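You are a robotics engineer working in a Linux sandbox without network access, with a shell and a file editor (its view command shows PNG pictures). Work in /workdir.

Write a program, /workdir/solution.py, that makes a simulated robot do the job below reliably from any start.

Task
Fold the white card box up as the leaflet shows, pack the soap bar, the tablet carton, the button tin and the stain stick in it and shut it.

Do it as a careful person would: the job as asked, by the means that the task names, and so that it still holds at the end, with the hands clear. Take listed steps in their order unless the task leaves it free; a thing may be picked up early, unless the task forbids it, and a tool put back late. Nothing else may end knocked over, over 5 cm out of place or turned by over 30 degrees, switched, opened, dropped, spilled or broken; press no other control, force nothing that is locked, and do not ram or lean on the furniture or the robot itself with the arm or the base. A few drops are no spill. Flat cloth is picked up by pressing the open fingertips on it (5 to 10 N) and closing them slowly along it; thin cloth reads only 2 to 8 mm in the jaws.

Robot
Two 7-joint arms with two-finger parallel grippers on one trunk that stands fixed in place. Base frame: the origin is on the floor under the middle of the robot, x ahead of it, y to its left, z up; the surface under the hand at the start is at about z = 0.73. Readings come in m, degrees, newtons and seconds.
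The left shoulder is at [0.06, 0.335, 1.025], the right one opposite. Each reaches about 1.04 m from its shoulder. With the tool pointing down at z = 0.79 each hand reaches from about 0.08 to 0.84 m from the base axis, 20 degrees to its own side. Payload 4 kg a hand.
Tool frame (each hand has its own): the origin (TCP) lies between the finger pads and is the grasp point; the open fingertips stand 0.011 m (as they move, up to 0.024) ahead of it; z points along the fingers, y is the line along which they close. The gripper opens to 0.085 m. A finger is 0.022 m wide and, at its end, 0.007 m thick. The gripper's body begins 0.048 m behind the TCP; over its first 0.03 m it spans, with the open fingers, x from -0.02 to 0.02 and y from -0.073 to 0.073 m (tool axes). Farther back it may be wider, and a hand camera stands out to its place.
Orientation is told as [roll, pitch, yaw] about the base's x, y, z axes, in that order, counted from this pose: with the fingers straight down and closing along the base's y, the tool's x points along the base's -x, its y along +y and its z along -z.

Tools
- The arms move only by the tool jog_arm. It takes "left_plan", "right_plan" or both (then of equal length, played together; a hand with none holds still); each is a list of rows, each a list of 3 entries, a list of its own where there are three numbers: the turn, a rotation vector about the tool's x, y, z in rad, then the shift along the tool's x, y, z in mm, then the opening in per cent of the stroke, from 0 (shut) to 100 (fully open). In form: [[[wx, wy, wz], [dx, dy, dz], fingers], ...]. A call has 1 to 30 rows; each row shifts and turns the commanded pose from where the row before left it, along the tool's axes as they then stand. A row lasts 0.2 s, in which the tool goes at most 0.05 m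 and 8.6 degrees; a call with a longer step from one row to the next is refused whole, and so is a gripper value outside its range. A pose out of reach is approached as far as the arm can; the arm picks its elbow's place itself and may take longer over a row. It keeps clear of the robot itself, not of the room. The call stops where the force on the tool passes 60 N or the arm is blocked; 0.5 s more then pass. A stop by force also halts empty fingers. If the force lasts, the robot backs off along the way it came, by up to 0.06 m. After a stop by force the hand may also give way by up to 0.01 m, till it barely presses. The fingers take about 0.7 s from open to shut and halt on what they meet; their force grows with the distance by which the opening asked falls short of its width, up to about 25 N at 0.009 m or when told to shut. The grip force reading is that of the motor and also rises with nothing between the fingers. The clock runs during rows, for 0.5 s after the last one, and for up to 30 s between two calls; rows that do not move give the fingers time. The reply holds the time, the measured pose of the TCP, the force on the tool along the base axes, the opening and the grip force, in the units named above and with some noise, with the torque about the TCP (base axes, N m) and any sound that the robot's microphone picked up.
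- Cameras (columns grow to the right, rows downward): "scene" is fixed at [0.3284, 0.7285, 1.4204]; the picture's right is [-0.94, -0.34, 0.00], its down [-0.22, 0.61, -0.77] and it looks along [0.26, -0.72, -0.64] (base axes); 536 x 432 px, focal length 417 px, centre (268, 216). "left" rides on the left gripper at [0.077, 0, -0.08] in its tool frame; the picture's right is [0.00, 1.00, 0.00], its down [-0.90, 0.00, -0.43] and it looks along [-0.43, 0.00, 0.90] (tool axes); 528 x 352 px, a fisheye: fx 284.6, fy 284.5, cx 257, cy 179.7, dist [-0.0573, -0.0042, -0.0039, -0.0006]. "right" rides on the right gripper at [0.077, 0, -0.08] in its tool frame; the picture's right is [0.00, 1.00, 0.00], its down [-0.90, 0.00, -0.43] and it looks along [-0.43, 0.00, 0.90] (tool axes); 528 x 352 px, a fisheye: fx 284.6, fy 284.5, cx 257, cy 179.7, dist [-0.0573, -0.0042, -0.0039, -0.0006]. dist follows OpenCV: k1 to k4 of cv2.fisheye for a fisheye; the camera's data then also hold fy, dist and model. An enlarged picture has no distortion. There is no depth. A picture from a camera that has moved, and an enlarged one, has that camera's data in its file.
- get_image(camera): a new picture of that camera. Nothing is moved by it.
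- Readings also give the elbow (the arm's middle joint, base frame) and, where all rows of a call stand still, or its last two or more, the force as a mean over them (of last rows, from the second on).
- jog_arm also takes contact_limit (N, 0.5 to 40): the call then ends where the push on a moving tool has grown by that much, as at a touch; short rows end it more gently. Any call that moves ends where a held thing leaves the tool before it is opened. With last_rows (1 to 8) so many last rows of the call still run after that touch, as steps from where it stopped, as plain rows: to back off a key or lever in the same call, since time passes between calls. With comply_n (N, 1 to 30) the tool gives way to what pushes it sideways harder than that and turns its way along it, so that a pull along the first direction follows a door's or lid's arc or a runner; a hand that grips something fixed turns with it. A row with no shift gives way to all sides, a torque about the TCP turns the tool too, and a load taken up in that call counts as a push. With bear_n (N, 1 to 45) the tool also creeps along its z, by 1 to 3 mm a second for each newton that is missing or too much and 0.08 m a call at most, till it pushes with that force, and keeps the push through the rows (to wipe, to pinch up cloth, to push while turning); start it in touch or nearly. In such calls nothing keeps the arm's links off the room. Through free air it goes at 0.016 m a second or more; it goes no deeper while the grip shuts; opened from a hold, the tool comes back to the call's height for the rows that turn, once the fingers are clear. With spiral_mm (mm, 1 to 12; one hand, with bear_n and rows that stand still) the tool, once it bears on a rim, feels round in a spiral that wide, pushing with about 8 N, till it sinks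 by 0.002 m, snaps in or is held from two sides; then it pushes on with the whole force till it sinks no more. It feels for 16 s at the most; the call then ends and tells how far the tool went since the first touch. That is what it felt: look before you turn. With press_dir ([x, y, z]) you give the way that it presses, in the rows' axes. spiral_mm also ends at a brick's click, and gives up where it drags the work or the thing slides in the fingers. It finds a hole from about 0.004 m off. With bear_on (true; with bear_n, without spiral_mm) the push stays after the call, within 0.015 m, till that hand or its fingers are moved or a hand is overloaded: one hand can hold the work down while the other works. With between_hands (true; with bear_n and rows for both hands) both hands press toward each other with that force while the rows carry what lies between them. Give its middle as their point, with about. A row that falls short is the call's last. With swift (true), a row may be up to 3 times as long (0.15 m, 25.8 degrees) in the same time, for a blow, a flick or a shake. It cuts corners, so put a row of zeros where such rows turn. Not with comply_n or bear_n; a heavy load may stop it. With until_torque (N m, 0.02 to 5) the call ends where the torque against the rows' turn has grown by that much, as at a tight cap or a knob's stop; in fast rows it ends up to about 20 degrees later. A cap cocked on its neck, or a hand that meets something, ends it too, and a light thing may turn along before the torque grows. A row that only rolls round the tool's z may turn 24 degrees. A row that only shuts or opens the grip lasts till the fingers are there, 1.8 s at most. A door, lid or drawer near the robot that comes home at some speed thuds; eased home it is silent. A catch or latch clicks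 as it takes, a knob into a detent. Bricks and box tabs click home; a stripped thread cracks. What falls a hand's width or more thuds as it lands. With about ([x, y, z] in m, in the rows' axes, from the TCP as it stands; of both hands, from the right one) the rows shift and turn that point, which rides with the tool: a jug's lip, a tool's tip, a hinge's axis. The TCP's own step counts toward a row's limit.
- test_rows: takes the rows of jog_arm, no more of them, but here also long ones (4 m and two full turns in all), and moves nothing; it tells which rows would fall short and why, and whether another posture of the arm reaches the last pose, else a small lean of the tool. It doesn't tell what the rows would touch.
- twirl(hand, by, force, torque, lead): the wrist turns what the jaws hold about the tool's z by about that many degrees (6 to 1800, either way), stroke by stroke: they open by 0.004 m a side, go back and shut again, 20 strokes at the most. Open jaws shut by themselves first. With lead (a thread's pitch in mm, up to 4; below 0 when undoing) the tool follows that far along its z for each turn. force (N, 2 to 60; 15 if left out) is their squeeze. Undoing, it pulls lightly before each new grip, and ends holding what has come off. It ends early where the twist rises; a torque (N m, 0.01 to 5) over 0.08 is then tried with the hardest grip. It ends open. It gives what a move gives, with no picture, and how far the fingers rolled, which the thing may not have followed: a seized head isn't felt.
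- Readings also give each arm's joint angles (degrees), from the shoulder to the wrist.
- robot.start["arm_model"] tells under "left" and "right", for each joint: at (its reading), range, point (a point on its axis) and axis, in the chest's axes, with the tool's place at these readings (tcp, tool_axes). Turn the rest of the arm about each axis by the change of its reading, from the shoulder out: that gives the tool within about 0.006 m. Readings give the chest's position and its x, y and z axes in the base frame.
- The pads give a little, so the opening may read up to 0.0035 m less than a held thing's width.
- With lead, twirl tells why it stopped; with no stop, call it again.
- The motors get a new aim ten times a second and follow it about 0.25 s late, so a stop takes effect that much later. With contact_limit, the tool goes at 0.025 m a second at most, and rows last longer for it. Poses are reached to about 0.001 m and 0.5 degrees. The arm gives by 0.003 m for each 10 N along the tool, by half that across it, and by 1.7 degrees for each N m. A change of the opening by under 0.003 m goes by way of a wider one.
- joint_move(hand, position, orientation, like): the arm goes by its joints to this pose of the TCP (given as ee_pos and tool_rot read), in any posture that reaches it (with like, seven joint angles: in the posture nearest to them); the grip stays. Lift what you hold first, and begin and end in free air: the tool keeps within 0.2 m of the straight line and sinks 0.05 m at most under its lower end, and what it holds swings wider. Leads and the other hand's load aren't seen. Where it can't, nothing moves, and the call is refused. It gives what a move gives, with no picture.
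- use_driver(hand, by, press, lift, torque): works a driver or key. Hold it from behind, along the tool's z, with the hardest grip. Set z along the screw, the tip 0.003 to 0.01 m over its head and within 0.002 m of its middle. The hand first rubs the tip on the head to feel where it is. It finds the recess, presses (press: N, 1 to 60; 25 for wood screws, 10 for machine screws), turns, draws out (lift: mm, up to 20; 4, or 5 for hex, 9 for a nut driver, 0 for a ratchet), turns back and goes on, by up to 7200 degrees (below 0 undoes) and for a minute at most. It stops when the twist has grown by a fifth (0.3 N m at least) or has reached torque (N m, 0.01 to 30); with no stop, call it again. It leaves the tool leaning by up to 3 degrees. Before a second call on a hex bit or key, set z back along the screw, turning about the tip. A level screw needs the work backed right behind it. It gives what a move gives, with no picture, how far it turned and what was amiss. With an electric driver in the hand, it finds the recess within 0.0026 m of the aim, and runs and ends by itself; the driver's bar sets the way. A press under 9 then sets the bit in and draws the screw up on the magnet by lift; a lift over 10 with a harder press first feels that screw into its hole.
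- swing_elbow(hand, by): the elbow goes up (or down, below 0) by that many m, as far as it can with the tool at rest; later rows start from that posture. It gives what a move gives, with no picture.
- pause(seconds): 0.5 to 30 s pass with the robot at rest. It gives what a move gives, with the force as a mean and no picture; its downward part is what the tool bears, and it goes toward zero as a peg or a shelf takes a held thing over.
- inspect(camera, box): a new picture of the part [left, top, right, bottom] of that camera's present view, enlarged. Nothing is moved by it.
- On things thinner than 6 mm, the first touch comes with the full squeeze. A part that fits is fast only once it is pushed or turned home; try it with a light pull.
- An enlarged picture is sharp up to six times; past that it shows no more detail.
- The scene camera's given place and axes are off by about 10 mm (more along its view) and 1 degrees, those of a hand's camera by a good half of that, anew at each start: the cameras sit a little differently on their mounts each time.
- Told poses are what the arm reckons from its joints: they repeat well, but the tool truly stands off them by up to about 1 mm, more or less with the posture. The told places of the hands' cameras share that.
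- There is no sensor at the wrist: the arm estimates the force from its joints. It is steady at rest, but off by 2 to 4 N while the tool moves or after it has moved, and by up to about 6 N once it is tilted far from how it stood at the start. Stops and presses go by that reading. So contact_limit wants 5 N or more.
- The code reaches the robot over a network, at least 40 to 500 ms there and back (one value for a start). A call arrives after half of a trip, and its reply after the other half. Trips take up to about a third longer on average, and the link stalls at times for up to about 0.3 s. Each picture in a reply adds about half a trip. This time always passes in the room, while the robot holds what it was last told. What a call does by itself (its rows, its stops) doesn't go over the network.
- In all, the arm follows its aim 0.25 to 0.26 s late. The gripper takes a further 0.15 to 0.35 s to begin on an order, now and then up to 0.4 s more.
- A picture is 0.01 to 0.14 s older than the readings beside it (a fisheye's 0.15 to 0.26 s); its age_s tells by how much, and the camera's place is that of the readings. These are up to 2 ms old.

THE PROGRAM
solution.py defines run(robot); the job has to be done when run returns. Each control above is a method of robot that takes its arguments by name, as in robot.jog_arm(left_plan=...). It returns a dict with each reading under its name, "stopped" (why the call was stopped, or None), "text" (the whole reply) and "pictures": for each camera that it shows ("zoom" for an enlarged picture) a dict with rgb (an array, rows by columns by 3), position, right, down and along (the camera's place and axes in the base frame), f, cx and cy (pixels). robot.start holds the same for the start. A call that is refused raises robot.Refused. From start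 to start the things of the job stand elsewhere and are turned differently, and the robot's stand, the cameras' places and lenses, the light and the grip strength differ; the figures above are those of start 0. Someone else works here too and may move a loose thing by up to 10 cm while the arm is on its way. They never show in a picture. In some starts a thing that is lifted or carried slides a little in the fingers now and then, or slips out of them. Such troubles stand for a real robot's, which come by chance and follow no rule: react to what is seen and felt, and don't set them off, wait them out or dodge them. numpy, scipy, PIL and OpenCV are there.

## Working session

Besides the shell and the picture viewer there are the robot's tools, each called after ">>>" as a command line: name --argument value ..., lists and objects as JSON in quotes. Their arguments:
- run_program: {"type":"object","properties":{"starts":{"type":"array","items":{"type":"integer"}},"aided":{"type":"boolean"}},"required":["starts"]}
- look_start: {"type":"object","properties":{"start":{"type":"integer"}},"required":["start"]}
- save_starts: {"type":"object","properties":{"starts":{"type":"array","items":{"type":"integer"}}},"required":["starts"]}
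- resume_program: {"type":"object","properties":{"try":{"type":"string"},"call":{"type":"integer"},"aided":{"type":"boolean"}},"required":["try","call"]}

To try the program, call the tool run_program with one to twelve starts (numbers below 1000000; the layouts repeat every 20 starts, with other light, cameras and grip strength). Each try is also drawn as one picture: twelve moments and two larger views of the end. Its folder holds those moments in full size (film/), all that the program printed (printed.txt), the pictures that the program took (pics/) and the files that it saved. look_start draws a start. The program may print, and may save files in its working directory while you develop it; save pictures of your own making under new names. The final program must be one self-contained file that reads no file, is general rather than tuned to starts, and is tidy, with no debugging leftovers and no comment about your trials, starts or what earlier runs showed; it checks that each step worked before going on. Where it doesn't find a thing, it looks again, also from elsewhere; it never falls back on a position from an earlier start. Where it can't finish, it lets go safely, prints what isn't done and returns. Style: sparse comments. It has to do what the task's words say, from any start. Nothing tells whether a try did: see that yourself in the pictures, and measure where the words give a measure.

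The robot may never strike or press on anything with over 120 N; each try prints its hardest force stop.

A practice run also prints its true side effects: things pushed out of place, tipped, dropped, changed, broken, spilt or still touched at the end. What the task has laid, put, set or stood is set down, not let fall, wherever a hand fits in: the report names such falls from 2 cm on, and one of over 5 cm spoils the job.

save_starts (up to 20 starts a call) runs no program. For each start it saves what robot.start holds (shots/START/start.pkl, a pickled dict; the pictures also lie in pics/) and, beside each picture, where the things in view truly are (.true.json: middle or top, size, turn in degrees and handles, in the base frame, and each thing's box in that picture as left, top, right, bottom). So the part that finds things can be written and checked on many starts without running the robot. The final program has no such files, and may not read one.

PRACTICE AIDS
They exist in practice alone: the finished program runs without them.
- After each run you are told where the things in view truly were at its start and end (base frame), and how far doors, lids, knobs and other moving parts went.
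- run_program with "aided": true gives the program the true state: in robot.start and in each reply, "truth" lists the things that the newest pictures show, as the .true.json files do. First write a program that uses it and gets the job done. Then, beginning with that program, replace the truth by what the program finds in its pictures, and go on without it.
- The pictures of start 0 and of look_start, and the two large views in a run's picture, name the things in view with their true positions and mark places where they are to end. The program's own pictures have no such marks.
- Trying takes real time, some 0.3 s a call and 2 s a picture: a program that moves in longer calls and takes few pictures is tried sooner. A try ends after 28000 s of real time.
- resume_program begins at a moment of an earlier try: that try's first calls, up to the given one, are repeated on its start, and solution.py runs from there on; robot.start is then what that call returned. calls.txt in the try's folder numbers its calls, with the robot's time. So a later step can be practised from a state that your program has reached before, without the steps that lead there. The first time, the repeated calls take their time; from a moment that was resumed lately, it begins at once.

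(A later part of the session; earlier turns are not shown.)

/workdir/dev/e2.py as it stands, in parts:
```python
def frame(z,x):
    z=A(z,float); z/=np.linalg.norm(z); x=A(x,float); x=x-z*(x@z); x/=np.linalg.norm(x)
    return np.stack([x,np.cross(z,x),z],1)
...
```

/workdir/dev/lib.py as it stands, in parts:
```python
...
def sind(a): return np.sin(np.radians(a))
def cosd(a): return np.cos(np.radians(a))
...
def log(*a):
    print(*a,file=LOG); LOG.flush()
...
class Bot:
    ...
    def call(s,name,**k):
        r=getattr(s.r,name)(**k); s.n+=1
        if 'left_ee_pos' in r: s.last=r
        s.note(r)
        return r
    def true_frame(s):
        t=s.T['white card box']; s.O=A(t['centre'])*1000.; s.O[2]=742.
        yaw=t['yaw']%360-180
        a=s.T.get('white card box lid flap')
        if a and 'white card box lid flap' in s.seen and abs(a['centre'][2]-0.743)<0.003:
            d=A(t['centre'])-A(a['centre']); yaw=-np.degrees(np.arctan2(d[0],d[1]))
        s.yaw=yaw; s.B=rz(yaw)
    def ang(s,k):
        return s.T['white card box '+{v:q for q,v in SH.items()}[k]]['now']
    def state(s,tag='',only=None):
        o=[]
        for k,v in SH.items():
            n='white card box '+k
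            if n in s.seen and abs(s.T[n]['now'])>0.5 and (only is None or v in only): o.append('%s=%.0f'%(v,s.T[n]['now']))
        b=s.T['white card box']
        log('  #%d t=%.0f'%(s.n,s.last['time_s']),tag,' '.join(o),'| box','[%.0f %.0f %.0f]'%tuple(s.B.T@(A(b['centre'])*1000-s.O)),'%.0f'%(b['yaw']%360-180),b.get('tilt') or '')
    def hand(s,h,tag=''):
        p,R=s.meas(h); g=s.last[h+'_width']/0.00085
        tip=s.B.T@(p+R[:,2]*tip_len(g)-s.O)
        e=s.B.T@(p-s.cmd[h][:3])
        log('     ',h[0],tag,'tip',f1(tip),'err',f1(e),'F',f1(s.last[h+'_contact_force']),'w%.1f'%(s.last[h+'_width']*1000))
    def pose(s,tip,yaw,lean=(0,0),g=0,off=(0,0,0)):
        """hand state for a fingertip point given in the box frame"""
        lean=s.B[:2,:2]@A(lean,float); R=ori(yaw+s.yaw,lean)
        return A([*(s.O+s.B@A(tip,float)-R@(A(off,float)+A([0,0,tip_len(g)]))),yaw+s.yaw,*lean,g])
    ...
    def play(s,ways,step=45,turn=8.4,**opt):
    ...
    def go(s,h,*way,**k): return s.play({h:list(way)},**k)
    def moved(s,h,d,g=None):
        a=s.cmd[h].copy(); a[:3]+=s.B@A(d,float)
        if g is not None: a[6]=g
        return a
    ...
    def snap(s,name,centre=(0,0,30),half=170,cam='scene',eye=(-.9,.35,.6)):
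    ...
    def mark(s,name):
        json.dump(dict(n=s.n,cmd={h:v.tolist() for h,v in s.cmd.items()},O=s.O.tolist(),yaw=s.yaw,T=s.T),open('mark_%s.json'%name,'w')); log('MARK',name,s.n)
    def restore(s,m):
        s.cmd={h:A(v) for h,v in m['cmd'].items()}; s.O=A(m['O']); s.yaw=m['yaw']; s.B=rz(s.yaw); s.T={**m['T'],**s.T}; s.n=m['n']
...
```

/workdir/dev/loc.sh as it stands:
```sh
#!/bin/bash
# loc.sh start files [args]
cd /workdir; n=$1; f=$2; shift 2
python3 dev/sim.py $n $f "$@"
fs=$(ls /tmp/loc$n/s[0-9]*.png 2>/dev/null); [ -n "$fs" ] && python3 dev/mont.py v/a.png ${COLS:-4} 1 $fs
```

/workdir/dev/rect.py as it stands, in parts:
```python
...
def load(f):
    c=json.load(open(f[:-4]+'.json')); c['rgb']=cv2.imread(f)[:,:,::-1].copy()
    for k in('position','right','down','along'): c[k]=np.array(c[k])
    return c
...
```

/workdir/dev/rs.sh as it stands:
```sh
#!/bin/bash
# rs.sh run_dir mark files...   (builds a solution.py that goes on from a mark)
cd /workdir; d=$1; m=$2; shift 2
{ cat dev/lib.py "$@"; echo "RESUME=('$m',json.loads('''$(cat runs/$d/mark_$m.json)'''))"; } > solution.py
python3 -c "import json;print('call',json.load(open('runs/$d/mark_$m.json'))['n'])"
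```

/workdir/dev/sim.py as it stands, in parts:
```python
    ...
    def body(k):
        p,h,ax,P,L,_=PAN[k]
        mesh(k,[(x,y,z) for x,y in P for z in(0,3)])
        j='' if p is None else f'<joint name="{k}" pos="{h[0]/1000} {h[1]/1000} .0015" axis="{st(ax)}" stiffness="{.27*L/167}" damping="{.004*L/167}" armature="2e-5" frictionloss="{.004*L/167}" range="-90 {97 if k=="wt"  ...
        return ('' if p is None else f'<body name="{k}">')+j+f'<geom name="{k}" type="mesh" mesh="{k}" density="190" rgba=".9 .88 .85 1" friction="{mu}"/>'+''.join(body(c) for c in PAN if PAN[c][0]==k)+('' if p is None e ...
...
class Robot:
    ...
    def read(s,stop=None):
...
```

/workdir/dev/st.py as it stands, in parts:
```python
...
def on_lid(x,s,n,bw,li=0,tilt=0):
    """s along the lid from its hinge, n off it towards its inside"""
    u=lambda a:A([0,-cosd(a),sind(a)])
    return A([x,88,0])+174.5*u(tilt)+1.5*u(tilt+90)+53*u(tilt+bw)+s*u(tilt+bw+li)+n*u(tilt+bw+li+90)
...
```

View /workdir/v/a.png

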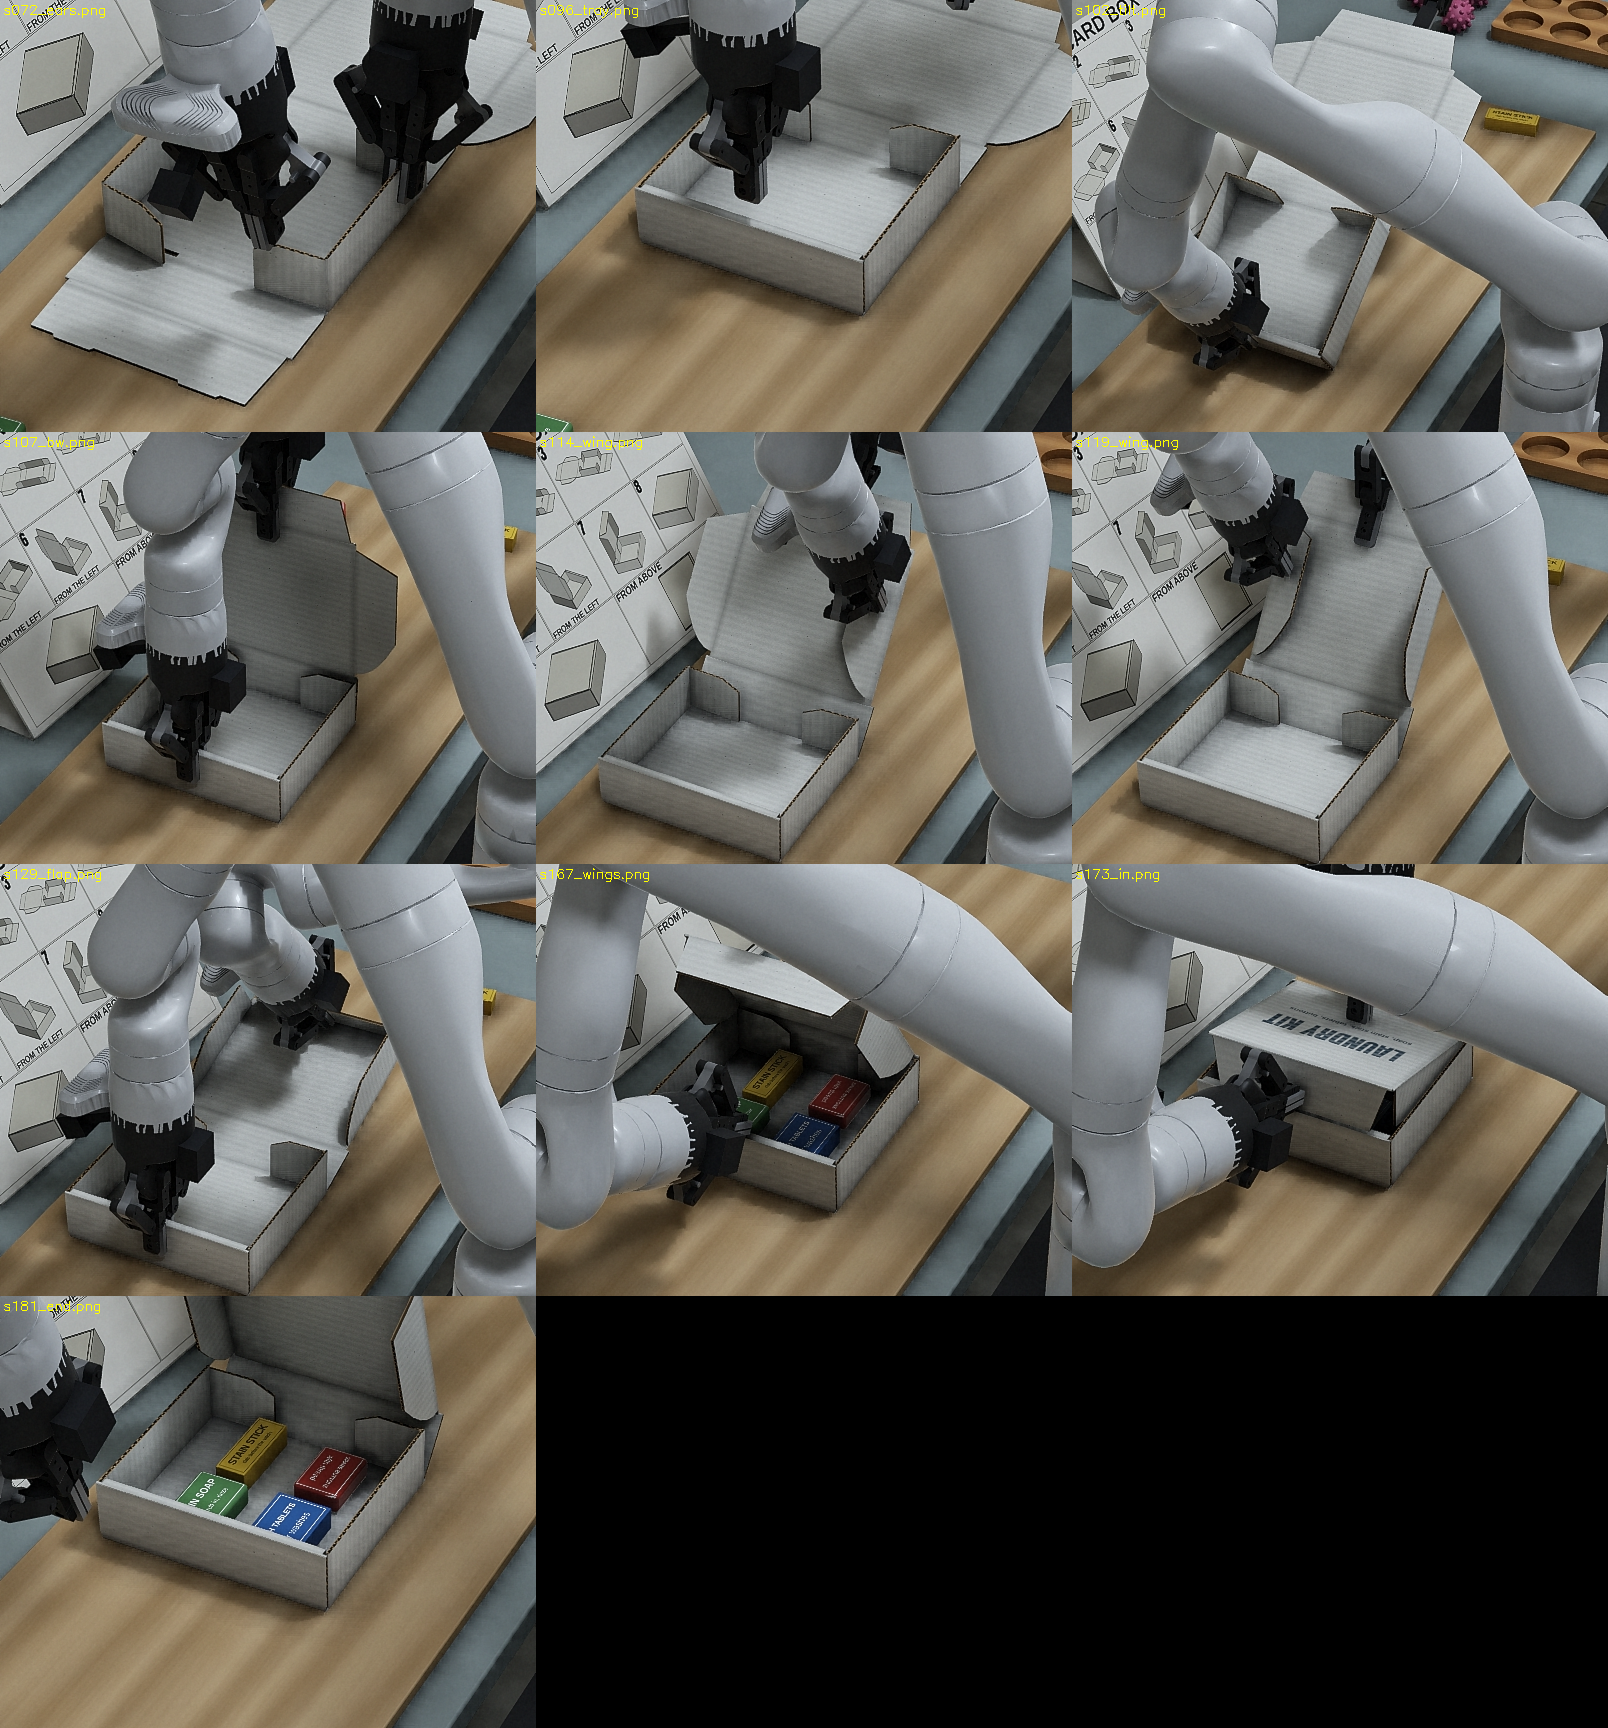

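```bash
cd /workdir; cat dev/sim.py; cat dev/rect.py dev/mont.py
```

```text
"""my own rough planning model of the blank and grippers (same API as the robot)"""
import numpy as np, mujoco, pickle, json, glob, cv2, sys, os
from scipy.spatial.transform import Rotation as Rot
A=np.array; R0=np.diag([-1.,1,-1]); W='/workdir/'
def tip_len(g):
    s=(g*0.85/2-5)/57.15
    return 24-57.15*(1-np.sqrt(1-s*s))
def rect(x0,x1,y0,y1): return [(x0,y0),(x1,y0),(x1,y1),(x0,y1)]
PAN={'base':(None,None,None,rect(-95,95,-85,85),0,'')}
for t,s,n in(('N',-1,'right'),('F',1,'left')):
    m=lambda P:[(s*x,y) for x,y in P]
    PAN['s'+t]=('base',(s*96.5,0),(0,-s,0),m(rect(96.5,150,-85,85)),167,n+' side')
    for e,k,w in(('ef',1,'front'),('eb',-1,'back')):
        PAN[e+t]=('s'+t,(0,k*83.5),(k,0,0),m([(100.2,k*83.5),(149,k*83.5),(149,k*123),(139,k*143),(100.2,k*143)]),51,n+' '+w+' ear')
PAN['fw']=('base',(0,86.5),(1,0,0),rect(-98,98,86.5,139.5),196,'front wall')
PAN['wt']=('fw',(0,139.5),(1,0,0),rect(-95,95,139.5,146.5),190,'wall top')
PAN['iw']=('wt',(0,146.5),(1,0,0),[(-94,146.5),(94,146.5),(91,197.5),(-91,197.5)],188,'inner wall')
PAN['bw']=('base',(0,-86.5),(-1,0,0),rect(-97,97,-139.5,-86.5),194,'back wall')
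PAN['lid']=('bw',(0,-139.5),(-1,0,0),rect(-93,93,-302.5,-139.5),186,'lid')
for t,s,n in(('N',-1,'right'),('F',1,'left')):
    PAN['w'+t]=('lid',(s*92,0),(0,-s,0),[(s*x,y) for x,y in[(92,-143),(109,-149),(121,-159),(131,-175),(137,-196),(137,-282),(92,-299)]],156,n+' lid wing')
PAN['flap']=('lid',(0,-302.5),(-1,0,0),[(-90,-302.5),(90,-302.5),(79,-347.5),(-79,-347.5)],180,'lid flap')
ITEMS={'soap bar':(.1,.5,.1),'tablet carton':(.1,.2,.8),'button tin':(.8,.1,.1),'stain stick':(.9,.8,.1)}
def st(v): return ' '.join('%.6g'%x for x in np.ravel(v))
def layout(n):
    T={}
    for f in glob.glob(W+f'shots/{n%20}/pics/*.true.json'):
        for t in json.load(open(f))['things']: T[t['name']]=t
    return T
def build(T,mu):
    ms=[]; tips=[]
    def mesh(name,V): ms.append(f'<mesh name="{name}" vertex="{st(A(V)/1000)}"/>')
    def body(k):
        p,h,ax,P,L,_=PAN[k]
        mesh(k,[(x,y,z) for x,y in P for z in(0,3)])
        j='' if p is None else f'<joint name="{k}" pos="{h[0]/1000} {h[1]/1000} .0015" axis="{st(ax)}" stiffness="{.27*L/167}" damping="{.004*L/167}" armature="2e-5" frictionloss="{.004*L/167}" range="-90 {97 if k=="wt" else 175}"/>'
        return ('' if p is None else f'<body name="{k}">')+j+f'<geom name="{k}" type="mesh" mesh="{k}" density="190" rgba=".9 .88 .85 1" friction="{mu}"/>'+''.join(body(c) for c in PAN if PAN[c][0]==k)+('' if p is None else '</body>')
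    c=A(T['white card box']['centre']); x=f'<body name="base" pos="{c[0]} {c[1]} .742"><freejoint/>{body("base")}</body>'
    x+=f'<geom name="board" type="box" size=".165 .44 .006" pos="{c[0]} {c[1]-.072} .736" rgba=".7 .5 .3 1" friction=".28" priority="1"/><geom name="table" type="box" size=".4 .9 .02" pos="{c[0]+.21} 0 .71" rgba=".5 .55 .5 1"/>'
    x+=f'<geom name="leaflet" type="box" size=".003 .25 .17" pos="{c[0]+.33} {c[1]} .863" euler="0 40 0" rgba="1 1 1 .0"/>'
    for k,col in ITEMS.items():
        t=T[k]; x+=f'<body name="{k}" pos="{st(t["centre"])}" euler="0 0 {t["yaw"]}"><freejoint/><geom name="{k}" type="box" size="{st(A(t["size"])/2)}" mass=".04" rgba="{st(col)} 1" friction=".4"/></body>'
    for s in(1,-1):
        mesh(f'pad{s}',[(a*w,s*y,z) for a in(1,-1) for w,y,z in[(9,0,0),(9,4,0),(11,7,-3),(11,0,-3),(11,7.5,-19),(11,0,-19)]])
        mesh(f'up{s}',[(a*11,s*y,z) for a in(1,-1) for y,z in[(7.5,-19),(0,-19),(12,-37),(0,-37)]])
        mesh(f'fol{s}',[(a*13,s*y,z) for a in(1,-1) for y,z in[(12,-37),(32,-51),(30,-58),(10,-52),(2,-38)]])
    for h,ct,ca in(('left',2,5),('right',4,3)):
        g=lambda n,a,col='.2 .2 .22': f'<geom name="{h}_{n}" {a} contype="{ct}" conaffinity="{ca}" mass=".01" rgba="{col} 1" friction=".6" priority="2"/>'
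        bx=lambda n,x0,x1,y,z0,z1,col='.2 .2 .22': g(n,f'type="box" size="{st(A([x1-x0,2*y,z1-z0])/2000)}" pos="{st(A([x1+x0,0,z1+z0])/2000)}"',col)
        x+=f'<body name="{h}" gravcomp="1"><inertial pos="0 0 0" mass="1.5" diaginertia=".01 .01 .01"/>'+''.join(f'<joint name="{h}{i}" type="slide" axis="{st(np.eye(3)[i])}" stiffness="1700" damping="90"/>' for i in range(3))+f'<joint name="{h}R" type="ball" stiffness="33" damping="1"/>'
        x+='<body gravcomp="1">'+bx('palm',-20,20,38,-80,-48)+bx('palm2',-32,32,44,-105,-80)+g('cyl','type="cylinder" size=".04 .03" pos="0 0 -.135"')+g('wrist','type="capsule" size=".046 .07" pos="0 0 -.24"','.8 .8 .8')
        x+=bx('cam',64,102,16,-122,-80,'.3 .1 .1')+bx('stalk',30,70,12,-125,-105)+bx('xbox',-62,-25,23,-130,-86)+bx('vis',30,76,46,-192,-148,'.8 .8 .8')+'</body>'
        for s in(1,-1):
            for n,sz in(('cou','.013 .006 .024'),('spr','.019 .005 .028'),('drv','.02 .006 .016')): x+=f'<body name="{h}_{n}{s}" gravcomp="1" pos="0.001 0.01 -.07" euler="10 0 0">'+g(f'{n}{s}',f'type="box" size="{sz}"')+'</body>'
        for s in(1,-1):
            x+=f'<body name="{h}f{s}" gravcomp="1"><joint name="{h}y{s}" type="slide" axis="0 {s} 0" range="0 .043" solreflimit=".003 1" solimplimit=".99 .999 .001" damping="60" armature=".3"/><joint name="{h}z{s}" type="slide" axis="0 0 1" stiffness="20000" damping="100" armature=".3"/><inertial pos="0 0 0" mass=".01" diaginertia="1e-5 1e-5 1e-5"/>'+'</body>'
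            tips.append(f'<body gravcomp="1"><joint name="{h}c{s}" pos="0 {s*.026} -.052" axis="{s} 0 0" range="0 70" stiffness=".03" springref="-130" damping=".01" armature="2e-4" solreflimit=".002 1" solimplimit=".999 .9999 .001"/>'+''.join(g(f'{n}{s}',f'type="mesh" mesh="{n}{s}"','.1 .3 .4') for n in('pad','up','fol'))+'</body>')
            x=x[:-7]+tips[-1]+'</body>'
        x+='</body>'
    eq=''.join(f'<joint joint1="{h}y1" joint2="{h}y-1" solref=".003 1" solimp=".99 .999 .001"/>' for h in('left','right'))+''.join(f'<joint name="L{k}" joint1="{k}" polycoef="1.5708 0 0 0 0" active="false" solref=".004 1" solimp=".99 .999 .001"/>' for k in('fw','wt','iw'))
    act=''.join(f'<position joint="{h}y1" kp="11000" forcerange="-50 50"/>' for h in('left','right'))
    return f'<mujoco><option timestep=".001" integrator="implicitfast" cone="elliptic" impratio="10"><flag midphase="disable"/></option><default><geom solref=".003 1" solimp=".97 .995 .0005"/></default><asset>{"".join(ms)}</asset><worldbody>{x}</worldbody><equality>{eq}</equality><actuator>{act}</actuator></mujoco>'
class Arm:
    def __init__(s,m,q):
        s.at=np.radians(m['at']); s.lo,s.hi=np.radians(m['range']).T; s.P=A(m['point'])+[0,0,1.025]; s.U=A(m['axis']); s.tcp=A(m['tcp'])+[0,0,1.025]; s.R=A(m['tool_axes']).T; s.q=np.radians(q); s.q0=s.q.copy()
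    def fk(s,q):
        R=np.eye(3); t=np.zeros(3); P=[];U=[]
        Rs=Rot.from_rotvec(s.U*(q-s.at)[:,None]).as_matrix()
        for i in range(7):
            P.append(R@s.P[i]+t); U.append(R@s.U[i]); t=t+R@(s.P[i]-Rs[i]@s.P[i]); R=R@Rs[i]
        return R@s.tcp+t,R@s.R,A(P),A(U)
    def ik(s,p,R):
        q=s.q.copy()
        for it in range(25):
            a,B,P,U=s.fk(q); e=np.r_[p-a,0.3*Rot.from_matrix(R@B.T).as_rotvec()]
            if np.linalg.norm(e)<2e-4 and it>1: break
            J=np.r_[np.cross(U,a-P).T,0.3*U.T]; J[:,((q<=s.lo)&(J.T@e<0))|((q>=s.hi)&(J.T@e>0))]=0
            Ji=J.T@np.linalg.inv(J@J.T+2e-4*np.eye(6))
            n=(s.q0-q)*[.05,.05,.05,0,.05,0,0]*(it<2)-(np.maximum(0,q-s.hi+.3)+np.minimum(0,q-s.lo-.3))*.3*(it<3)
            q=np.clip(q+Ji@e+n-Ji@J@n,s.lo,s.hi)
        s.q=q; s.pts=P; return np.linalg.norm(e)
class Robot:
    class Refused(Exception): pass
    def __init__(s,n,mu=.35):
        s.T=layout(n); s.m=m=mujoco.MjModel.from_xml_string(build(s.T,mu)); s.d=d=mujoco.MjData(m)
        s0=pickle.load(open(W+f'shots/{n%20}/start.pkl','rb')); s.cmd={}; s.arm={}; s.warn=set(); s.n=0; s.sound=''
        s.H=[k for k in PAN if k!='base']; s.ha=A([m.joint(k).qposadr[0] for k in s.H]); s.qa={}
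        for h in('left','right'):
            s.cmd[h]=[A(s0[h+'_ee_pos']),Rot.from_euler('xyz',s0[h+'_tool_rot'],degrees=True).as_matrix()@R0,100.]
            s.arm[h]=Arm(s0['arm_model'][h],s0[h+'_joint angles']); a=s.qa[h]=m.joint(h+'0').qposadr[0]
            d.qpos[a+7]=d.qpos[a+10]=.0425; s.aim(h,*s.cmd[h]); d.qpos[a:a+7]=m.qpos_spring[a:a+7]; d.qpos[a+8]=d.qpos[a+11]=.01
        s.g={'left':100.,'right':100.}
        s.run({},.1); s.start=dict(s0,**s.read())
    def aim(s,h,p,R,g):
        m,d,a=s.m,s.d,s.qa[h]; m.qpos_spring[a:a+3]=p; m.qpos_spring[a+3:a+7]=Rot.from_matrix(R).as_quat()[[3,0,1,2]]
        d.ctrl[int(h=='right')]=g*.000425-(.005 if g<.5 else 0)*min(1,abs(d.qpos[a+7])/.001)
        w=max(0,d.qpos[a+7]*1000); t=tip_len(min(100,w/.425)); m.qpos_spring[[a+8,a+11]]=t/1000
        for sg in(1,-1): m.joint(f'{h}c{sg}').range[1]=.002 if w<2.5 and g<.5 else 1.2
        if max(d.qpos[a+9],d.qpos[a+12])>.1: s.warn.add('CURL-'+h)
        f=A([w+26,t-53]); k=A([56+w*.15,-66-w*.62]);
        for sg in(1,-1):
            for n,p0,p1 in(('cou',f,k),('spr',A([w+8,t-45]),A([13,-82])),('drv',k,A([30,-88]))):
                G=m.body(f'{h}_{n}{sg}'); c=(p0+p1)/2000; v=p0-p1; an=np.arctan2(-sg*v[0],v[1]); G.pos[:]=0,sg*c[0],c[1]; G.quat[:]=np.cos(an/2),np.sin(an/2),0,0
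    def force(s,h):
        a=s.qa[h]; return (s.d.qpos[a:a+3]-s.m.qpos_spring[a:a+3])*1700
    def run(s,tg,T,limit=None):
        m,d=s.m,s.d; n=max(1,round(T/.01)); old={h:list(s.cmd[h]) for h in tg}
        rv={h:Rot.from_matrix(old[h][1].T@tg[h][1]).as_rotvec() for h in tg}
        for i in range(1,n+1):
            for h in s.cmd:
                if h in tg: s.cmd[h]=[old[h][0]+(tg[h][0]-old[h][0])*i/n,old[h][1]@Rot.from_rotvec(rv[h]*i/n).as_matrix(),tg[h][2]]
                s.gq=getattr(s,'gq',{'left':[100.]*20,'right':[100.]*20}); s.gq[h].append(s.cmd[h][2])
                s.g[h]+=np.clip(s.gq[h].pop(0)-s.g[h],-1.45,1.45); s.aim(h,s.cmd[h][0],s.cmd[h][1],s.g[h])
            mujoco.mj_step(m,d,10)
            q=np.degrees(d.qpos[s.ha]); r=np.degrees(m.qpos_spring[s.ha])
            if not hasattr(s,'mx'): s.mx=np.zeros(len(q)); s.M0=A([.19*PAN[k][4]/167 for k in s.H]); s.jid=[m.joint(k).id for k in s.H]
            el=np.maximum(17,.47*s.mx+4); s.mx=np.maximum(s.mx,abs(q)); el=np.maximum(17,.47*s.mx+4)
            r=np.clip(r,q-el,q+el*.8); r+=np.maximum(0,np.where(q>20,.61*(q-7),-99)-r)*.01; m.qpos_spring[s.ha]=np.radians(r)
            m.jnt_stiffness[s.jid]=s.M0*(1+s.mx*.001)/np.radians(el)
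            an=dict(zip(s.H,q))
            if not d.eq_active[2] and an['fw']>86 and an["fw"]+an["wt"]+an["iw"]>260 and an["wt"]+an["iw"]>172: d.eq_active[2:5]=1; s.sound='sound: click'
            if i%5==0:
                for c in d.contact:
                    a,b=m.geom(c.geom1).name,m.geom(c.geom2).name
                    hs=[x for x in(a,b) if x.startswith(('left_','right_'))]
                    if len(hs)==2 or (hs and (not any(k in hs[0] for k in('pad','up')) or 'leaflet' in(a,b) or 'table' in(a,b))): s.warn.add(a+'~'+b)
            for h in tg:
                if np.linalg.norm(s.force(h))>60+ (np.linalg.norm(tg[h][0]-old[h][0])/T*90): return 'force'
                if limit and np.linalg.norm(s.force(h)-s.f0[h])>limit+2: return 'contact'
    def read(s,stop=None):
        d,m=s.d,s.m; r={'stopped':stop,'time_s':d.time,'text':'\n'.join(filter(None,['time_s',s.sound]+(['WARN '+' '.join(sorted(s.warn))] if s.warn else [])))}; s.warn=set(); s.sound=''
        for h in s.cmd:
            b=d.body(h); r[h+'_ee_pos']=b.xpos.tolist(); r[h+'_tool_rot']=Rot.from_matrix(b.xmat.reshape(3,3)@R0).as_euler('xyz',degrees=True).tolist()
            r[h+'_contact_force']=s.force(h).tolist(); r[h+'_width']=2*d.qpos[s.qa[h]+7]; r[h+'_joint angles']=np.degrees(s.arm[h].q).tolist(); r[h+'_grip_force']=-d.actuator_force[int(h=='right')]/2; r[h+'_ft_torque']=[0,0,0]
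        tr=[]
        for k in['base']+list(ITEMS):
            b=d.body(k); R=b.xmat.reshape(3,3); tr.append(dict(name='white card box' if k=='base' else k,centre=b.xpos.tolist(),yaw=np.degrees(np.arctan2(R[1,0],R[0,0]))+180*(k=='base'),tilt=round(np.degrees(np.arccos(min(1,R[2,2])))),size=s.T.get(k,{}).get('size')))
        for k,a in zip(s.H,s.ha):
            b=d.body(k); tr.append(dict(name='white card box '+PAN[k][5],now=np.degrees(d.qpos[a]),centre=(b.xpos+b.xmat.reshape(3,3)@np.r_[np.mean(PAN[k][3],0),1.5]/1000).tolist()))
        tr.append(dict(name='laundry kit board',centre=m.geom('board').pos.tolist(),yaw=-90))
        r['truth']=tr; return r
    def jog_arm(s,left_plan=None,right_plan=None,contact_limit=None,**k):
        pl={h:p for h,p in(('left',left_plan),('right',right_plan)) if p}; stop=None; s.f0={h:s.force(h) for h in pl}
        for i in range(len(next(iter(pl.values())))):
            tg={}; T=.2
            for h in pl:
                w,dp,g=pl[h][i]; p,R,_=s.cmd[h]
                if np.linalg.norm(dp)>50.01 or np.linalg.norm(w)>np.radians(24.01 if abs(w[0])+abs(w[1])<1e-4 else 8.61): raise s.Refused('long row')
                tg[h]=[p+R@A(dp)/1000,R@Rot.from_rotvec(w).as_matrix(),g]
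                if contact_limit: T=max(T,np.linalg.norm(dp)/25)
                if abs(g-s.g[h])>3 and all(np.linalg.norm(np.r_[pl[x][i][0],pl[x][i][1]])<1e-6 for x in pl): T=max(T,.25+abs(g-s.g[h])/145)
                e=s.arm[h].ik(*tg[h][:2])
                if e>.002: s.warn.add('REACH-'+h+str([j+1 for j in range(7) if not s.arm[h].lo[j]+.01<s.arm[h].q[j]<s.arm[h].hi[j]-.01]))
            if all(hasattr(a,'pts') for a in s.arm.values()):
                u=np.linspace(0,1,8)[:,None]; L,Rr=[a.pts[3]*u+a.pts[5]*(1-u) for a in s.arm.values()]
                if np.linalg.norm(L[:,None]-Rr,axis=2).min()<.13: s.warn.add('FOREARMS')
            stop=s.run(tg,T,contact_limit)
            if stop: break
        s.run({},.4); return s.read(stop)
    def pause(s,seconds): s.run({},min(seconds,2.5)); return s.read()
    def view(s,eye,at,half,n=300):
        m,d=s.m,s.d; z=A(at)-eye; L=np.linalg.norm(z); z/=L; x=np.cross(z,[0,0,1.]); x/=np.linalg.norm(x); y=np.cross(z,x)
        u=np.linspace(-1,1,n)*half/L; V=z+u[None,:,None]*x+u[:,None,None]*y; V/=np.linalg.norm(V,axis=2,keepdims=True)
        gid=np.zeros(n*n,np.int32); dist=np.zeros(n*n); N=np.zeros(n*n*3)
        mujoco.mj_multiRay(m,d,A(eye,float),V.ravel(),None,1,-1,gid,dist,N,n*n,10.)
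        sh=.55+.45*np.abs(N.reshape(-1,3)@A([.3,.5,.81])); im=(m.geom_rgba[gid,:3]*sh[:,None]*255*(gid>=0)[:,None]).reshape(n,n,3)
        G=gid.reshape(n,n); im[1:][G[1:]!=G[:-1]]*=.6; im[:,1:][G[:,1:]!=G[:,:-1]]*=.6
        return im.astype(np.uint8)
if __name__=='__main__':
    src=''.join(open(f).read() for f in sys.argv[2].split(','))
    os.makedirs('/tmp/loc'+sys.argv[1],exist_ok=True); os.chdir('/tmp/loc'+sys.argv[1]); os.system('rm -f *.png')
    ns={'LOCAL':sys.argv[3:]}; exec(src,ns); r=Robot(int(sys.argv[1]),float(os.environ.get('MU',.5)))
    try: ns['run'](r)
    finally: print(open('log.txt').read())
import json,cv2,numpy as np
def load(f):
    c=json.load(open(f[:-4]+'.json')); c['rgb']=cv2.imread(f)[:,:,::-1].copy()
    for k in('position','right','down','along'): c[k]=np.array(c[k])
    return c
def proj(c,P):
    d=P-c['position']; x=d@c['right']; y=d@c['down']; z=d@c['along']
    if c.get('model')=='fisheye':
        r=np.hypot(x,y)+1e-12; t=np.arctan2(r,z); k=c['dist']
        td=t*(1+k[0]*t**2+k[1]*t**4+k[2]*t**6+k[3]*t**8)
        return np.stack([c['f']*td*x/r+c['cx'],c['fy']*td*y/r+c['cy']],-1)
    return np.stack([c['f']*x/z+c['cx'],c.get('fy',c['f'])*y/z+c['cy']],-1)
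def rect(c,x0,x1,y0,y1,z,res):
    xs=np.arange(x0,x1,res); ys=np.arange(y0,y1,res)
    X,Y=np.meshgrid(xs,ys,indexing='ij')
    uv=proj(c,np.stack([X,Y,np.full_like(X,z)],-1)).astype(np.float32)
    return cv2.remap(c['rgb'],uv[...,0]-0.5,uv[...,1]-0.5,cv2.INTER_CUBIC)
import sys, cv2, numpy as np
def mont(files, cols, out, scale=1.0, labels=None):
    ims=[cv2.imread(f) if isinstance(f,str) else f for f in files]
    h=max(i.shape[0] for i in ims); w=max(i.shape[1] for i in ims)
    rows=(len(ims)+cols-1)//cols
    M=np.zeros((rows*h,cols*w,3),np.uint8)
    for k,i in enumerate(ims):
        i=i.copy()
        lab=labels[k] if labels else (files[k].split('/')[-1] if isinstance(files[k],str) else str(k))
        cv2.putText(i,lab,(3,14),cv2.FONT_HERSHEY_SIMPLEX,0.45,(0,255,255),1)
        M[(k//cols)*h:(k//cols)*h+i.shape[0],(k%cols)*w:(k%cols)*w+i.shape[1]]=i
    if scale!=1: M=cv2.resize(M,None,fx=scale,fy=scale,interpolation=cv2.INTER_AREA if scale<1 else cv2.INTER_CUBIC)
    cv2.imwrite(out,M)
if __name__=='__main__':
    mont(sys.argv[4:],int(sys.argv[2]),sys.argv[1],float(sys.argv[3]))
```

```bash
cd /workdir; cat > dev/sh1.py <<'EOF'
def shut(b):
    b.true_frame()
    def R(s,bw,li,t,n=-1.5): return b.pose(on_lid(0,s,n,bw,li),-180,(0,t),0,(0,-5,0))
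    def H(z): return b.pose([0,80,z],180,(0,-58),0,(0,-7.5,0))
    def F(y,z): return b.pose([0,y,z],180,(0,-68),0)
    def G(li,f,r): return F(-86.5+163*sind(li)+r*sind(li+f)+1.5,54.5+163*cosd(li)+r*cosd(li+f))
    K=['bw','lid','wN','wF','flap']
    q=b.ang('bw')
    b.play({'right':[b.moved('right',[0,-60,-20],0),b.pose([0,-330,260],-180,(0,40)),R(150,q,0,60,-45)],'left':[b.moved('left',[0,0,0],0),H(120),H(70)]})
    b.go('left',H(49),step=8); b.hand('left')
    b.go('right',R(140,q,0,60,-20),*[R(140,a,0,t) for a,t in((50,58),(62,54),(75,48),(88,42))],R(140,90,12,36),step=20); b.state('up',K); b.hand('right')
    b.go('right',R(135,90,24,30),R(125,90,34,26),R(100,90,45,22),R(70,90,54,20,0),R(50,90,60,18,0),step=10); b.state('down',K); b.hand('right')
    b.go('left',H(62),F(125,66),F(120,95),step=20); b.state('left off',K)
    b.go('right',R(50,90,65,16,0),step=8); b.state('down',K); b.hand('right')
    b.go('left',*[G(66,f,36) for f in(52,70,85,97,108)],step=8); b.state('flap',K); b.hand('left')
    b.play({'left':[G(70,107,36),G(73,106,34),G(77,105,27)],'right':[R(50,90,70,14,0),R(50,90,73,14,0),R(50,90,77,13,1)]},step=4); b.state('flap in',K); b.hand('left'); b.hand('right'); b.snap('in',(0,0,60),200)
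    b.play({'left':[F(76,65),F(100,68)],'right':[R(50,90,80,12,1),R(50,90,82,12,2)]},step=6); b.state('flap in',K); b.hand('left'); b.hand('right')
    if b.ang('lid')+b.ang('bw')<167: return False
    b.go('left',b.pose([0,105,120],180,(0,-30)),b.pose([0,55,100],180,(0,-20))); b.state('out',K)
    b.go('left',b.pose([0,55,57],180,(0,-20)),step=5); b.state('pressed',K); b.hand('left')
    b.play({'left':[b.pose([0,55,50],180,(0,-20))],'right':[R(50,90,90,12,0)]},step=4); b.state('pressed',K); b.hand('left'); b.hand('right'); b.call('pause',seconds=8); b.state('pressed',K); b.hand('left'); b.hand('right')
    b.play({'left':[b.moved('left',[0,0,80])],'right':[b.moved('right',[0,0,80])]},step=10); b.state('free',K)
    b.play({'left':[b.moved('left',[0,200,60])],'right':[b.moved('right',[0,-200,60])]}); b.state('free',K); b.call('pause',seconds=5); b.snap('end',(0,0,30),170); b.call('pause',seconds=15); b.snap('end',(0,0,30),170)
EOF
time dev/loc.sh 19 dev/lib.py,dev/st.py,dev/sh1.py | sed -n '/MARK shut/,$p'
```

```text
MARK shut 156
      l  tip [-0.0 76.0 60.1] err [-0.0 -0.0 4.7] F [-0.0 -0.1 8.0] w-0.0
  #159 t=257 up bw=89 lid=12 wN=88 wF=88 flap=66 | box [0 0 0] 0 
      r  tip [-0.0 -63.6 188.7] err [-0.0 -0.7 -0.1] F [-0.0 -1.1 -0.2] w-0.0
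  #160 t=260 down bw=89 lid=59 wN=88 wF=88 flap=66 | box [0 1 0] 0 
      r  tip [-0.0 -48.2 80.5] err [-0.0 -0.3 2.6] F [0.0 -0.5 4.4] w0.0
  #161 t=262 left off bw=89 lid=59 wN=88 wF=88 flap=66 | box [0 1 0] 0 
  #162 t=263 down bw=89 lid=64 wN=88 wF=88 flap=66 | box [0 1 0] 0 
      r  tip [-0.0 -46.5 76.7] err [-0.0 -0.5 2.5] F [0.0 -0.9 4.2] w0.0
  #163 t=265 flap bw=89 lid=65 wN=88 wF=88 flap=104 | box [0 0 0] 0 
      l  tip [-0.0 69.8 85.5] err [-0.0 2.2 0.5] F [-0.0 3.7 0.8] w-0.0
  #164 t=267 flap in bw=90 lid=72 wN=89 wF=89 flap=101 | box [0 -1 0] 0 
      l  tip [-0.0 74.8 64.9] err [-0.0 1.9 0.7] F [-0.0 3.3 1.2] w0.0
      r  tip [-0.0 -44.9 70.4] err [-0.0 -2.4 6.7] F [0.0 -4.2 11.4] w-0.0
  #164 t=267 in sN=90 sF=90 efN=90 efF=90 ebN=90 ebF=90 fw=90 wt=90 iw=90 bw=90 lid=72 wN=89 wF=89 flap=101 | box [0 -1 0] 0 
  #165 t=268 flap in bw=90 lid=73 wN=89 wF=89 flap=66 | box [0 -1 0] 0 
      l  tip [-0.0 100.0 68.0] err [-0.0 -0.0 -0.0] F [-0.0 -0.0 -0.0] w0.0
      r  tip [-0.0 -44.7 69.1] err [-0.0 -3.1 10.7] F [0.0 -5.2 18.2] w0.1

real	1m14.075s
user	1m10.536s
sys	0m0.276s
```

```bash
cd /workdir; python3 - <<'EOF'
s=open('dev/sim.py').read()
s=s.replace("""    ns={'LOCAL':sys.argv[3:]}; exec(src,ns); r=Robot(int(sys.argv[1]),float(os.environ.get('MU',.5)))
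""","""    ns={'LOCAL':sys.argv[3:]}; exec(src,ns); res=os.environ.get('RES')
    if res:
        r=pickle.load(open(f'rob_{res}.pkl','rb')); r.start=dict(r.start,**r.read()); ns['RESUME']=(res,json.load(open(f'mark_{res}.json')))
    else: r=Robot(int(sys.argv[1]),float(os.environ.get('MU',.5)))
""")
s=s.replace("    def pause(s,","""    def save(s,name): pickle.dump(s,open(f'rob_{name}.pkl','wb'))
    def contacts(s):
        o={}
        for i,c in enumerate(s.d.contact):
            f=np.zeros(6); mujoco.mj_contactForce(s.m,s.d,i,f); k=s.m.geom(c.geom1).name+'~'+s.m.geom(c.geom2).name
            if f[0]>.5: o[k]=o.get(k,'')+' %.1f@%s n%s'%(f[0],np.round((c.pos-s.d.body('base').xpos)*1000),np.round(c.frame[:3],1))
        return '\\n'.join(k+v for k,v in o.items())
    def pause(s,""")
open('dev/sim.py','w').write(s)
s=open('dev/lib.py').read()
s=s.replace("log('MARK',name,s.n)","log('MARK',name,s.n)\n        if 'LOCAL' in globals(): s.r.save(name)")
open('dev/lib.py','w').write(s)
s=open('dev/sh1.py').read()
s=s.replace("    if b.ang('lid')+","    if 'LOCAL' in globals(): log(b.r.contacts())\n    if b.ang('lid')+")
open('dev/sh1.py','w').write(s)
EOF
time dev/loc.sh 19 dev/lib.py,dev/st.py,dev/sh1.py | sed -n '/MARK shut/,$p' | tail -22
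```

```text
  #163 t=265 flap bw=89 lid=65 wN=88 wF=88 flap=104 | box [0 0 0] 0 
      l  tip [-0.0 69.8 85.5] err [-0.0 2.2 0.5] F [-0.0 3.7 0.8] w-0.0
  #164 t=267 flap in bw=90 lid=72 wN=89 wF=89 flap=101 | box [0 -1 0] 0 
      l  tip [-0.0 74.8 64.9] err [-0.0 1.9 0.7] F [-0.0 3.3 1.2] w0.0
      r  tip [-0.0 -44.9 70.4] err [-0.0 -2.4 6.7] F [0.0 -4.2 11.4] w-0.0
  #164 t=267 in sN=90 sF=90 efN=90 efF=90 ebN=90 ebF=90 fw=90 wt=90 iw=90 bw=90 lid=72 wN=89 wF=89 flap=101 | box [0 -1 0] 0 
  #165 t=268 flap in bw=90 lid=73 wN=89 wF=89 flap=66 | box [0 -1 0] 0 
      l  tip [-0.0 100.0 68.0] err [-0.0 -0.0 -0.0] F [-0.0 -0.0 -0.0] w0.0
      r  tip [-0.0 -44.7 69.1] err [-0.0 -3.1 10.7] F [0.0 -5.2 18.2] w0.1
board~base 6.3@[-95. -85.  -0.] n[ 0. -0.  1.] 6.3@[ 95. -85.  -0.] n[ 0. -0.  1.] 4.1@[95. 85.  0.] n[ 0. -0.  1.] 4.1@[-95.  85.   0.] n[ 0. -0.  1.]
sN~wt 7.8@[-95.  85.  55.] n[ 1.  0. -0.] 7.8@[-95.  79.  55.] n[ 1.  0. -0.]
efN~wt 229.8@[-95.  85.  54.] n[0. 0. 1.]
ebN~lid 135.5@[-93. -85.  54.] n[ 0.  -0.3  1. ]
ebN~wN 24.9@[-90. -82.  54.] n[0.  0.8 0.6] 24.9@[-93. -82.  54.] n[0.  0.8 0.6]
sF~wt 7.9@[95. 80. 55.] n[-1. -0.  0.] 7.9@[95. 85. 55.] n[-1. -0.  0.]
efF~wt 229.8@[95. 85. 54.] n[-0.  0.  1.]
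ebF~bw 0.5@[ 97. -85.   5.] n[ 0. -1. -0.]
ebF~lid 135.5@[ 93. -85.  54.] n[-0.  -0.3  1. ]
ebF~wF 24.9@[ 94. -82.  54.] n[-0.   0.8  0.6] 24.9@[ 91. -82.  54.] n[-0.   0.8  0.6]
lid~right_pad1 3.1@[ -9. -44.  69.] n[ 0.  -0.3  1. ] 3.1@[  9. -44.  69.] n[ 0.  -0.3  1. ]
lid~right_pad-1 6.5@[ -9. -40.  71.] n[ 0.  -0.3  1. ] 6.5@[  9. -40.  71.] n[ 0.  -0.3  1. ]

real	1m6.152s
user	1m5.602s
sys	0m0.187s
```

```bash
cd /workdir; sed -i 's/(149,k\*83.5),(149,k\*123),(139,k\*143)/(147.5,k*83.5),(147.5,k*123),(139,k*143)/; s/\[(92,-143),(109,-149)/[(92,-145),(109,-150)/' dev/sim.py; time dev/loc.sh 19 dev/lib.py,dev/st.py,dev/sh1.py | sed -n '/MARK shut/,$p' | tail -42
```

```text
MARK shut 156
      l  tip [-0.0 76.0 60.1] err [-0.0 -0.0 4.7] F [-0.0 -0.0 8.0] w-0.0
  #159 t=257 up bw=89 lid=12 wN=88 wF=88 flap=66 | box [0 0 0] 0 
      r  tip [-0.0 -63.6 188.7] err [-0.0 -0.7 -0.1] F [-0.0 -1.1 -0.2] w-0.0
  #160 t=260 down bw=90 lid=58 wN=88 wF=88 flap=66 | box [0 1 0] 0 
      r  tip [-0.0 -48.2 80.5] err [-0.0 -0.3 2.6] F [-0.0 -0.5 4.4] w0.0
  #161 t=262 left off bw=90 lid=59 wN=88 wF=88 flap=66 | box [0 1 0] 0 
  #162 t=263 down bw=90 lid=64 wN=88 wF=88 flap=66 | box [0 1 0] 0 
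      r  tip [-0.0 -46.3 76.6] err [-0.0 -0.3 2.3] F [-0.0 -0.6 3.9] w0.0
  #163 t=265 flap bw=88 lid=67 wN=88 wF=88 flap=103 | box [0 1 0] 0 
      l  tip [-0.0 69.8 85.3] err [-0.0 2.2 0.3] F [-0.0 3.7 0.6] w-0.0
  #164 t=267 flap in bw=88 lid=75 wN=88 wF=88 flap=100 | box [0 1 0] 0 
      l  tip [-0.0 75.2 63.3] err [-0.0 2.3 -0.9] F [-0.0 4.0 -1.5] w-0.0
      r  tip [-0.0 -44.8 68.9] err [-0.0 -2.4 5.2] F [0.0 -4.0 8.9] w0.0
  #164 t=267 in sN=89 sF=89 efN=90 efF=90 ebN=90 ebF=90 fw=90 wt=90 iw=90 bw=88 lid=75 wN=88 wF=88 flap=100 | box [0 1 0] 0 
  #165 t=268 flap in bw=88 lid=84 wN=88 wF=88 flap=93 | box [0 1 0] 0 
      l  tip [-0.0 100.0 68.0] err [-0.0 -0.0 -0.0] F [-0.0 -0.0 -0.0] w-0.0
      r  tip [-0.0 -43.1 62.8] err [-0.0 -1.5 4.4] F [-0.0 -2.5 7.5] w0.0
board~base 3.0@[-95. -85.  -0.] n[ 0. -0.  1.] 3.0@[ 95. -85.  -0.] n[ 0. -0.  1.] 1.9@[95. 85.  0.] n[ 0. -0.  1.] 1.9@[-95.  85.   0.] n[ 0. -0.  1.]
iw~flap 1.3@[79. 78. 35.] n[ 0. -1.  0.] 1.3@[-79.  78.  35.] n[ 0. -1.  0.]
lid~right_pad1 2.8@[ -9. -48.  62.] n[ 0.  -0.2  1. ] 2.8@[  9. -48.  62.] n[ 0.  -0.2  1. ]
lid~right_pad-1 1.2@[ -9. -44.  63.] n[ 0.  -0.2  1. ] 1.2@[  9. -44.  63.] n[ 0.  -0.2  1. ]
  #166 t=270 out bw=88 lid=84 wN=88 wF=88 flap=93 | box [0 1 0] 0 
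  #167 t=272 pressed bw=88 lid=91 wN=88 wF=88 flap=88 | box [0 1 0] 0 
      l  tip [-0.0 55.6 58.0] err [-0.0 0.6 1.0] F [-0.0 1.0 1.8] w0.0
  #168 t=273 pressed bw=88 lid=94 wN=88 wF=89 flap=86 | box [0 1 0] 0 
      l  tip [-0.0 55.5 51.4] err [-0.0 0.5 1.4] F [-0.0 0.9 2.5] w-0.0
      r  tip [-0.0 -41.5 55.0] err [-0.0 -0.1 1.5] F [-0.0 -0.2 2.6] w-0.0
  #169 t=276 pressed bw=88 lid=94 wN=88 wF=88 flap=86 | box [0 1 0] 0 
      l  tip [-0.0 55.4 51.5] err [-0.0 0.4 1.5] F [-0.0 0.7 2.5] w-0.0
      r  tip [-0.0 -41.5 55.0] err [-0.0 -0.1 1.5] F [-0.0 -0.2 2.6] w-0.0
  #170 t=278 free bw=88 lid=94 wN=88 wF=88 flap=86 | box [0 1 0] 0 
  #171 t=279 free bw=88 lid=94 wN=88 wF=88 flap=86 | box [0 1 0] 0 
  #172 t=282 end sN=90 sF=90 efN=90 efF=90 ebN=90 ebF=90 fw=90 wt=90 iw=90 bw=88 lid=94 wN=88 wF=88 flap=86 | box [0 1 0] 0 
  #173 t=284 end sN=90 sF=90 efN=90 efF=90 ebN=90 ebF=90 fw=90 wt=90 iw=90 bw=88 lid=93 wN=88 wF=88 flap=86 | box [0 1 0] 0 

real	1m5.645s
user	1m5.012s
sys	0m0.176s
```

```bash
cd /workdir; dev/rs.sh 016_start19 shut dev/st.py dev/sh1.py
```

```text
call 162
```

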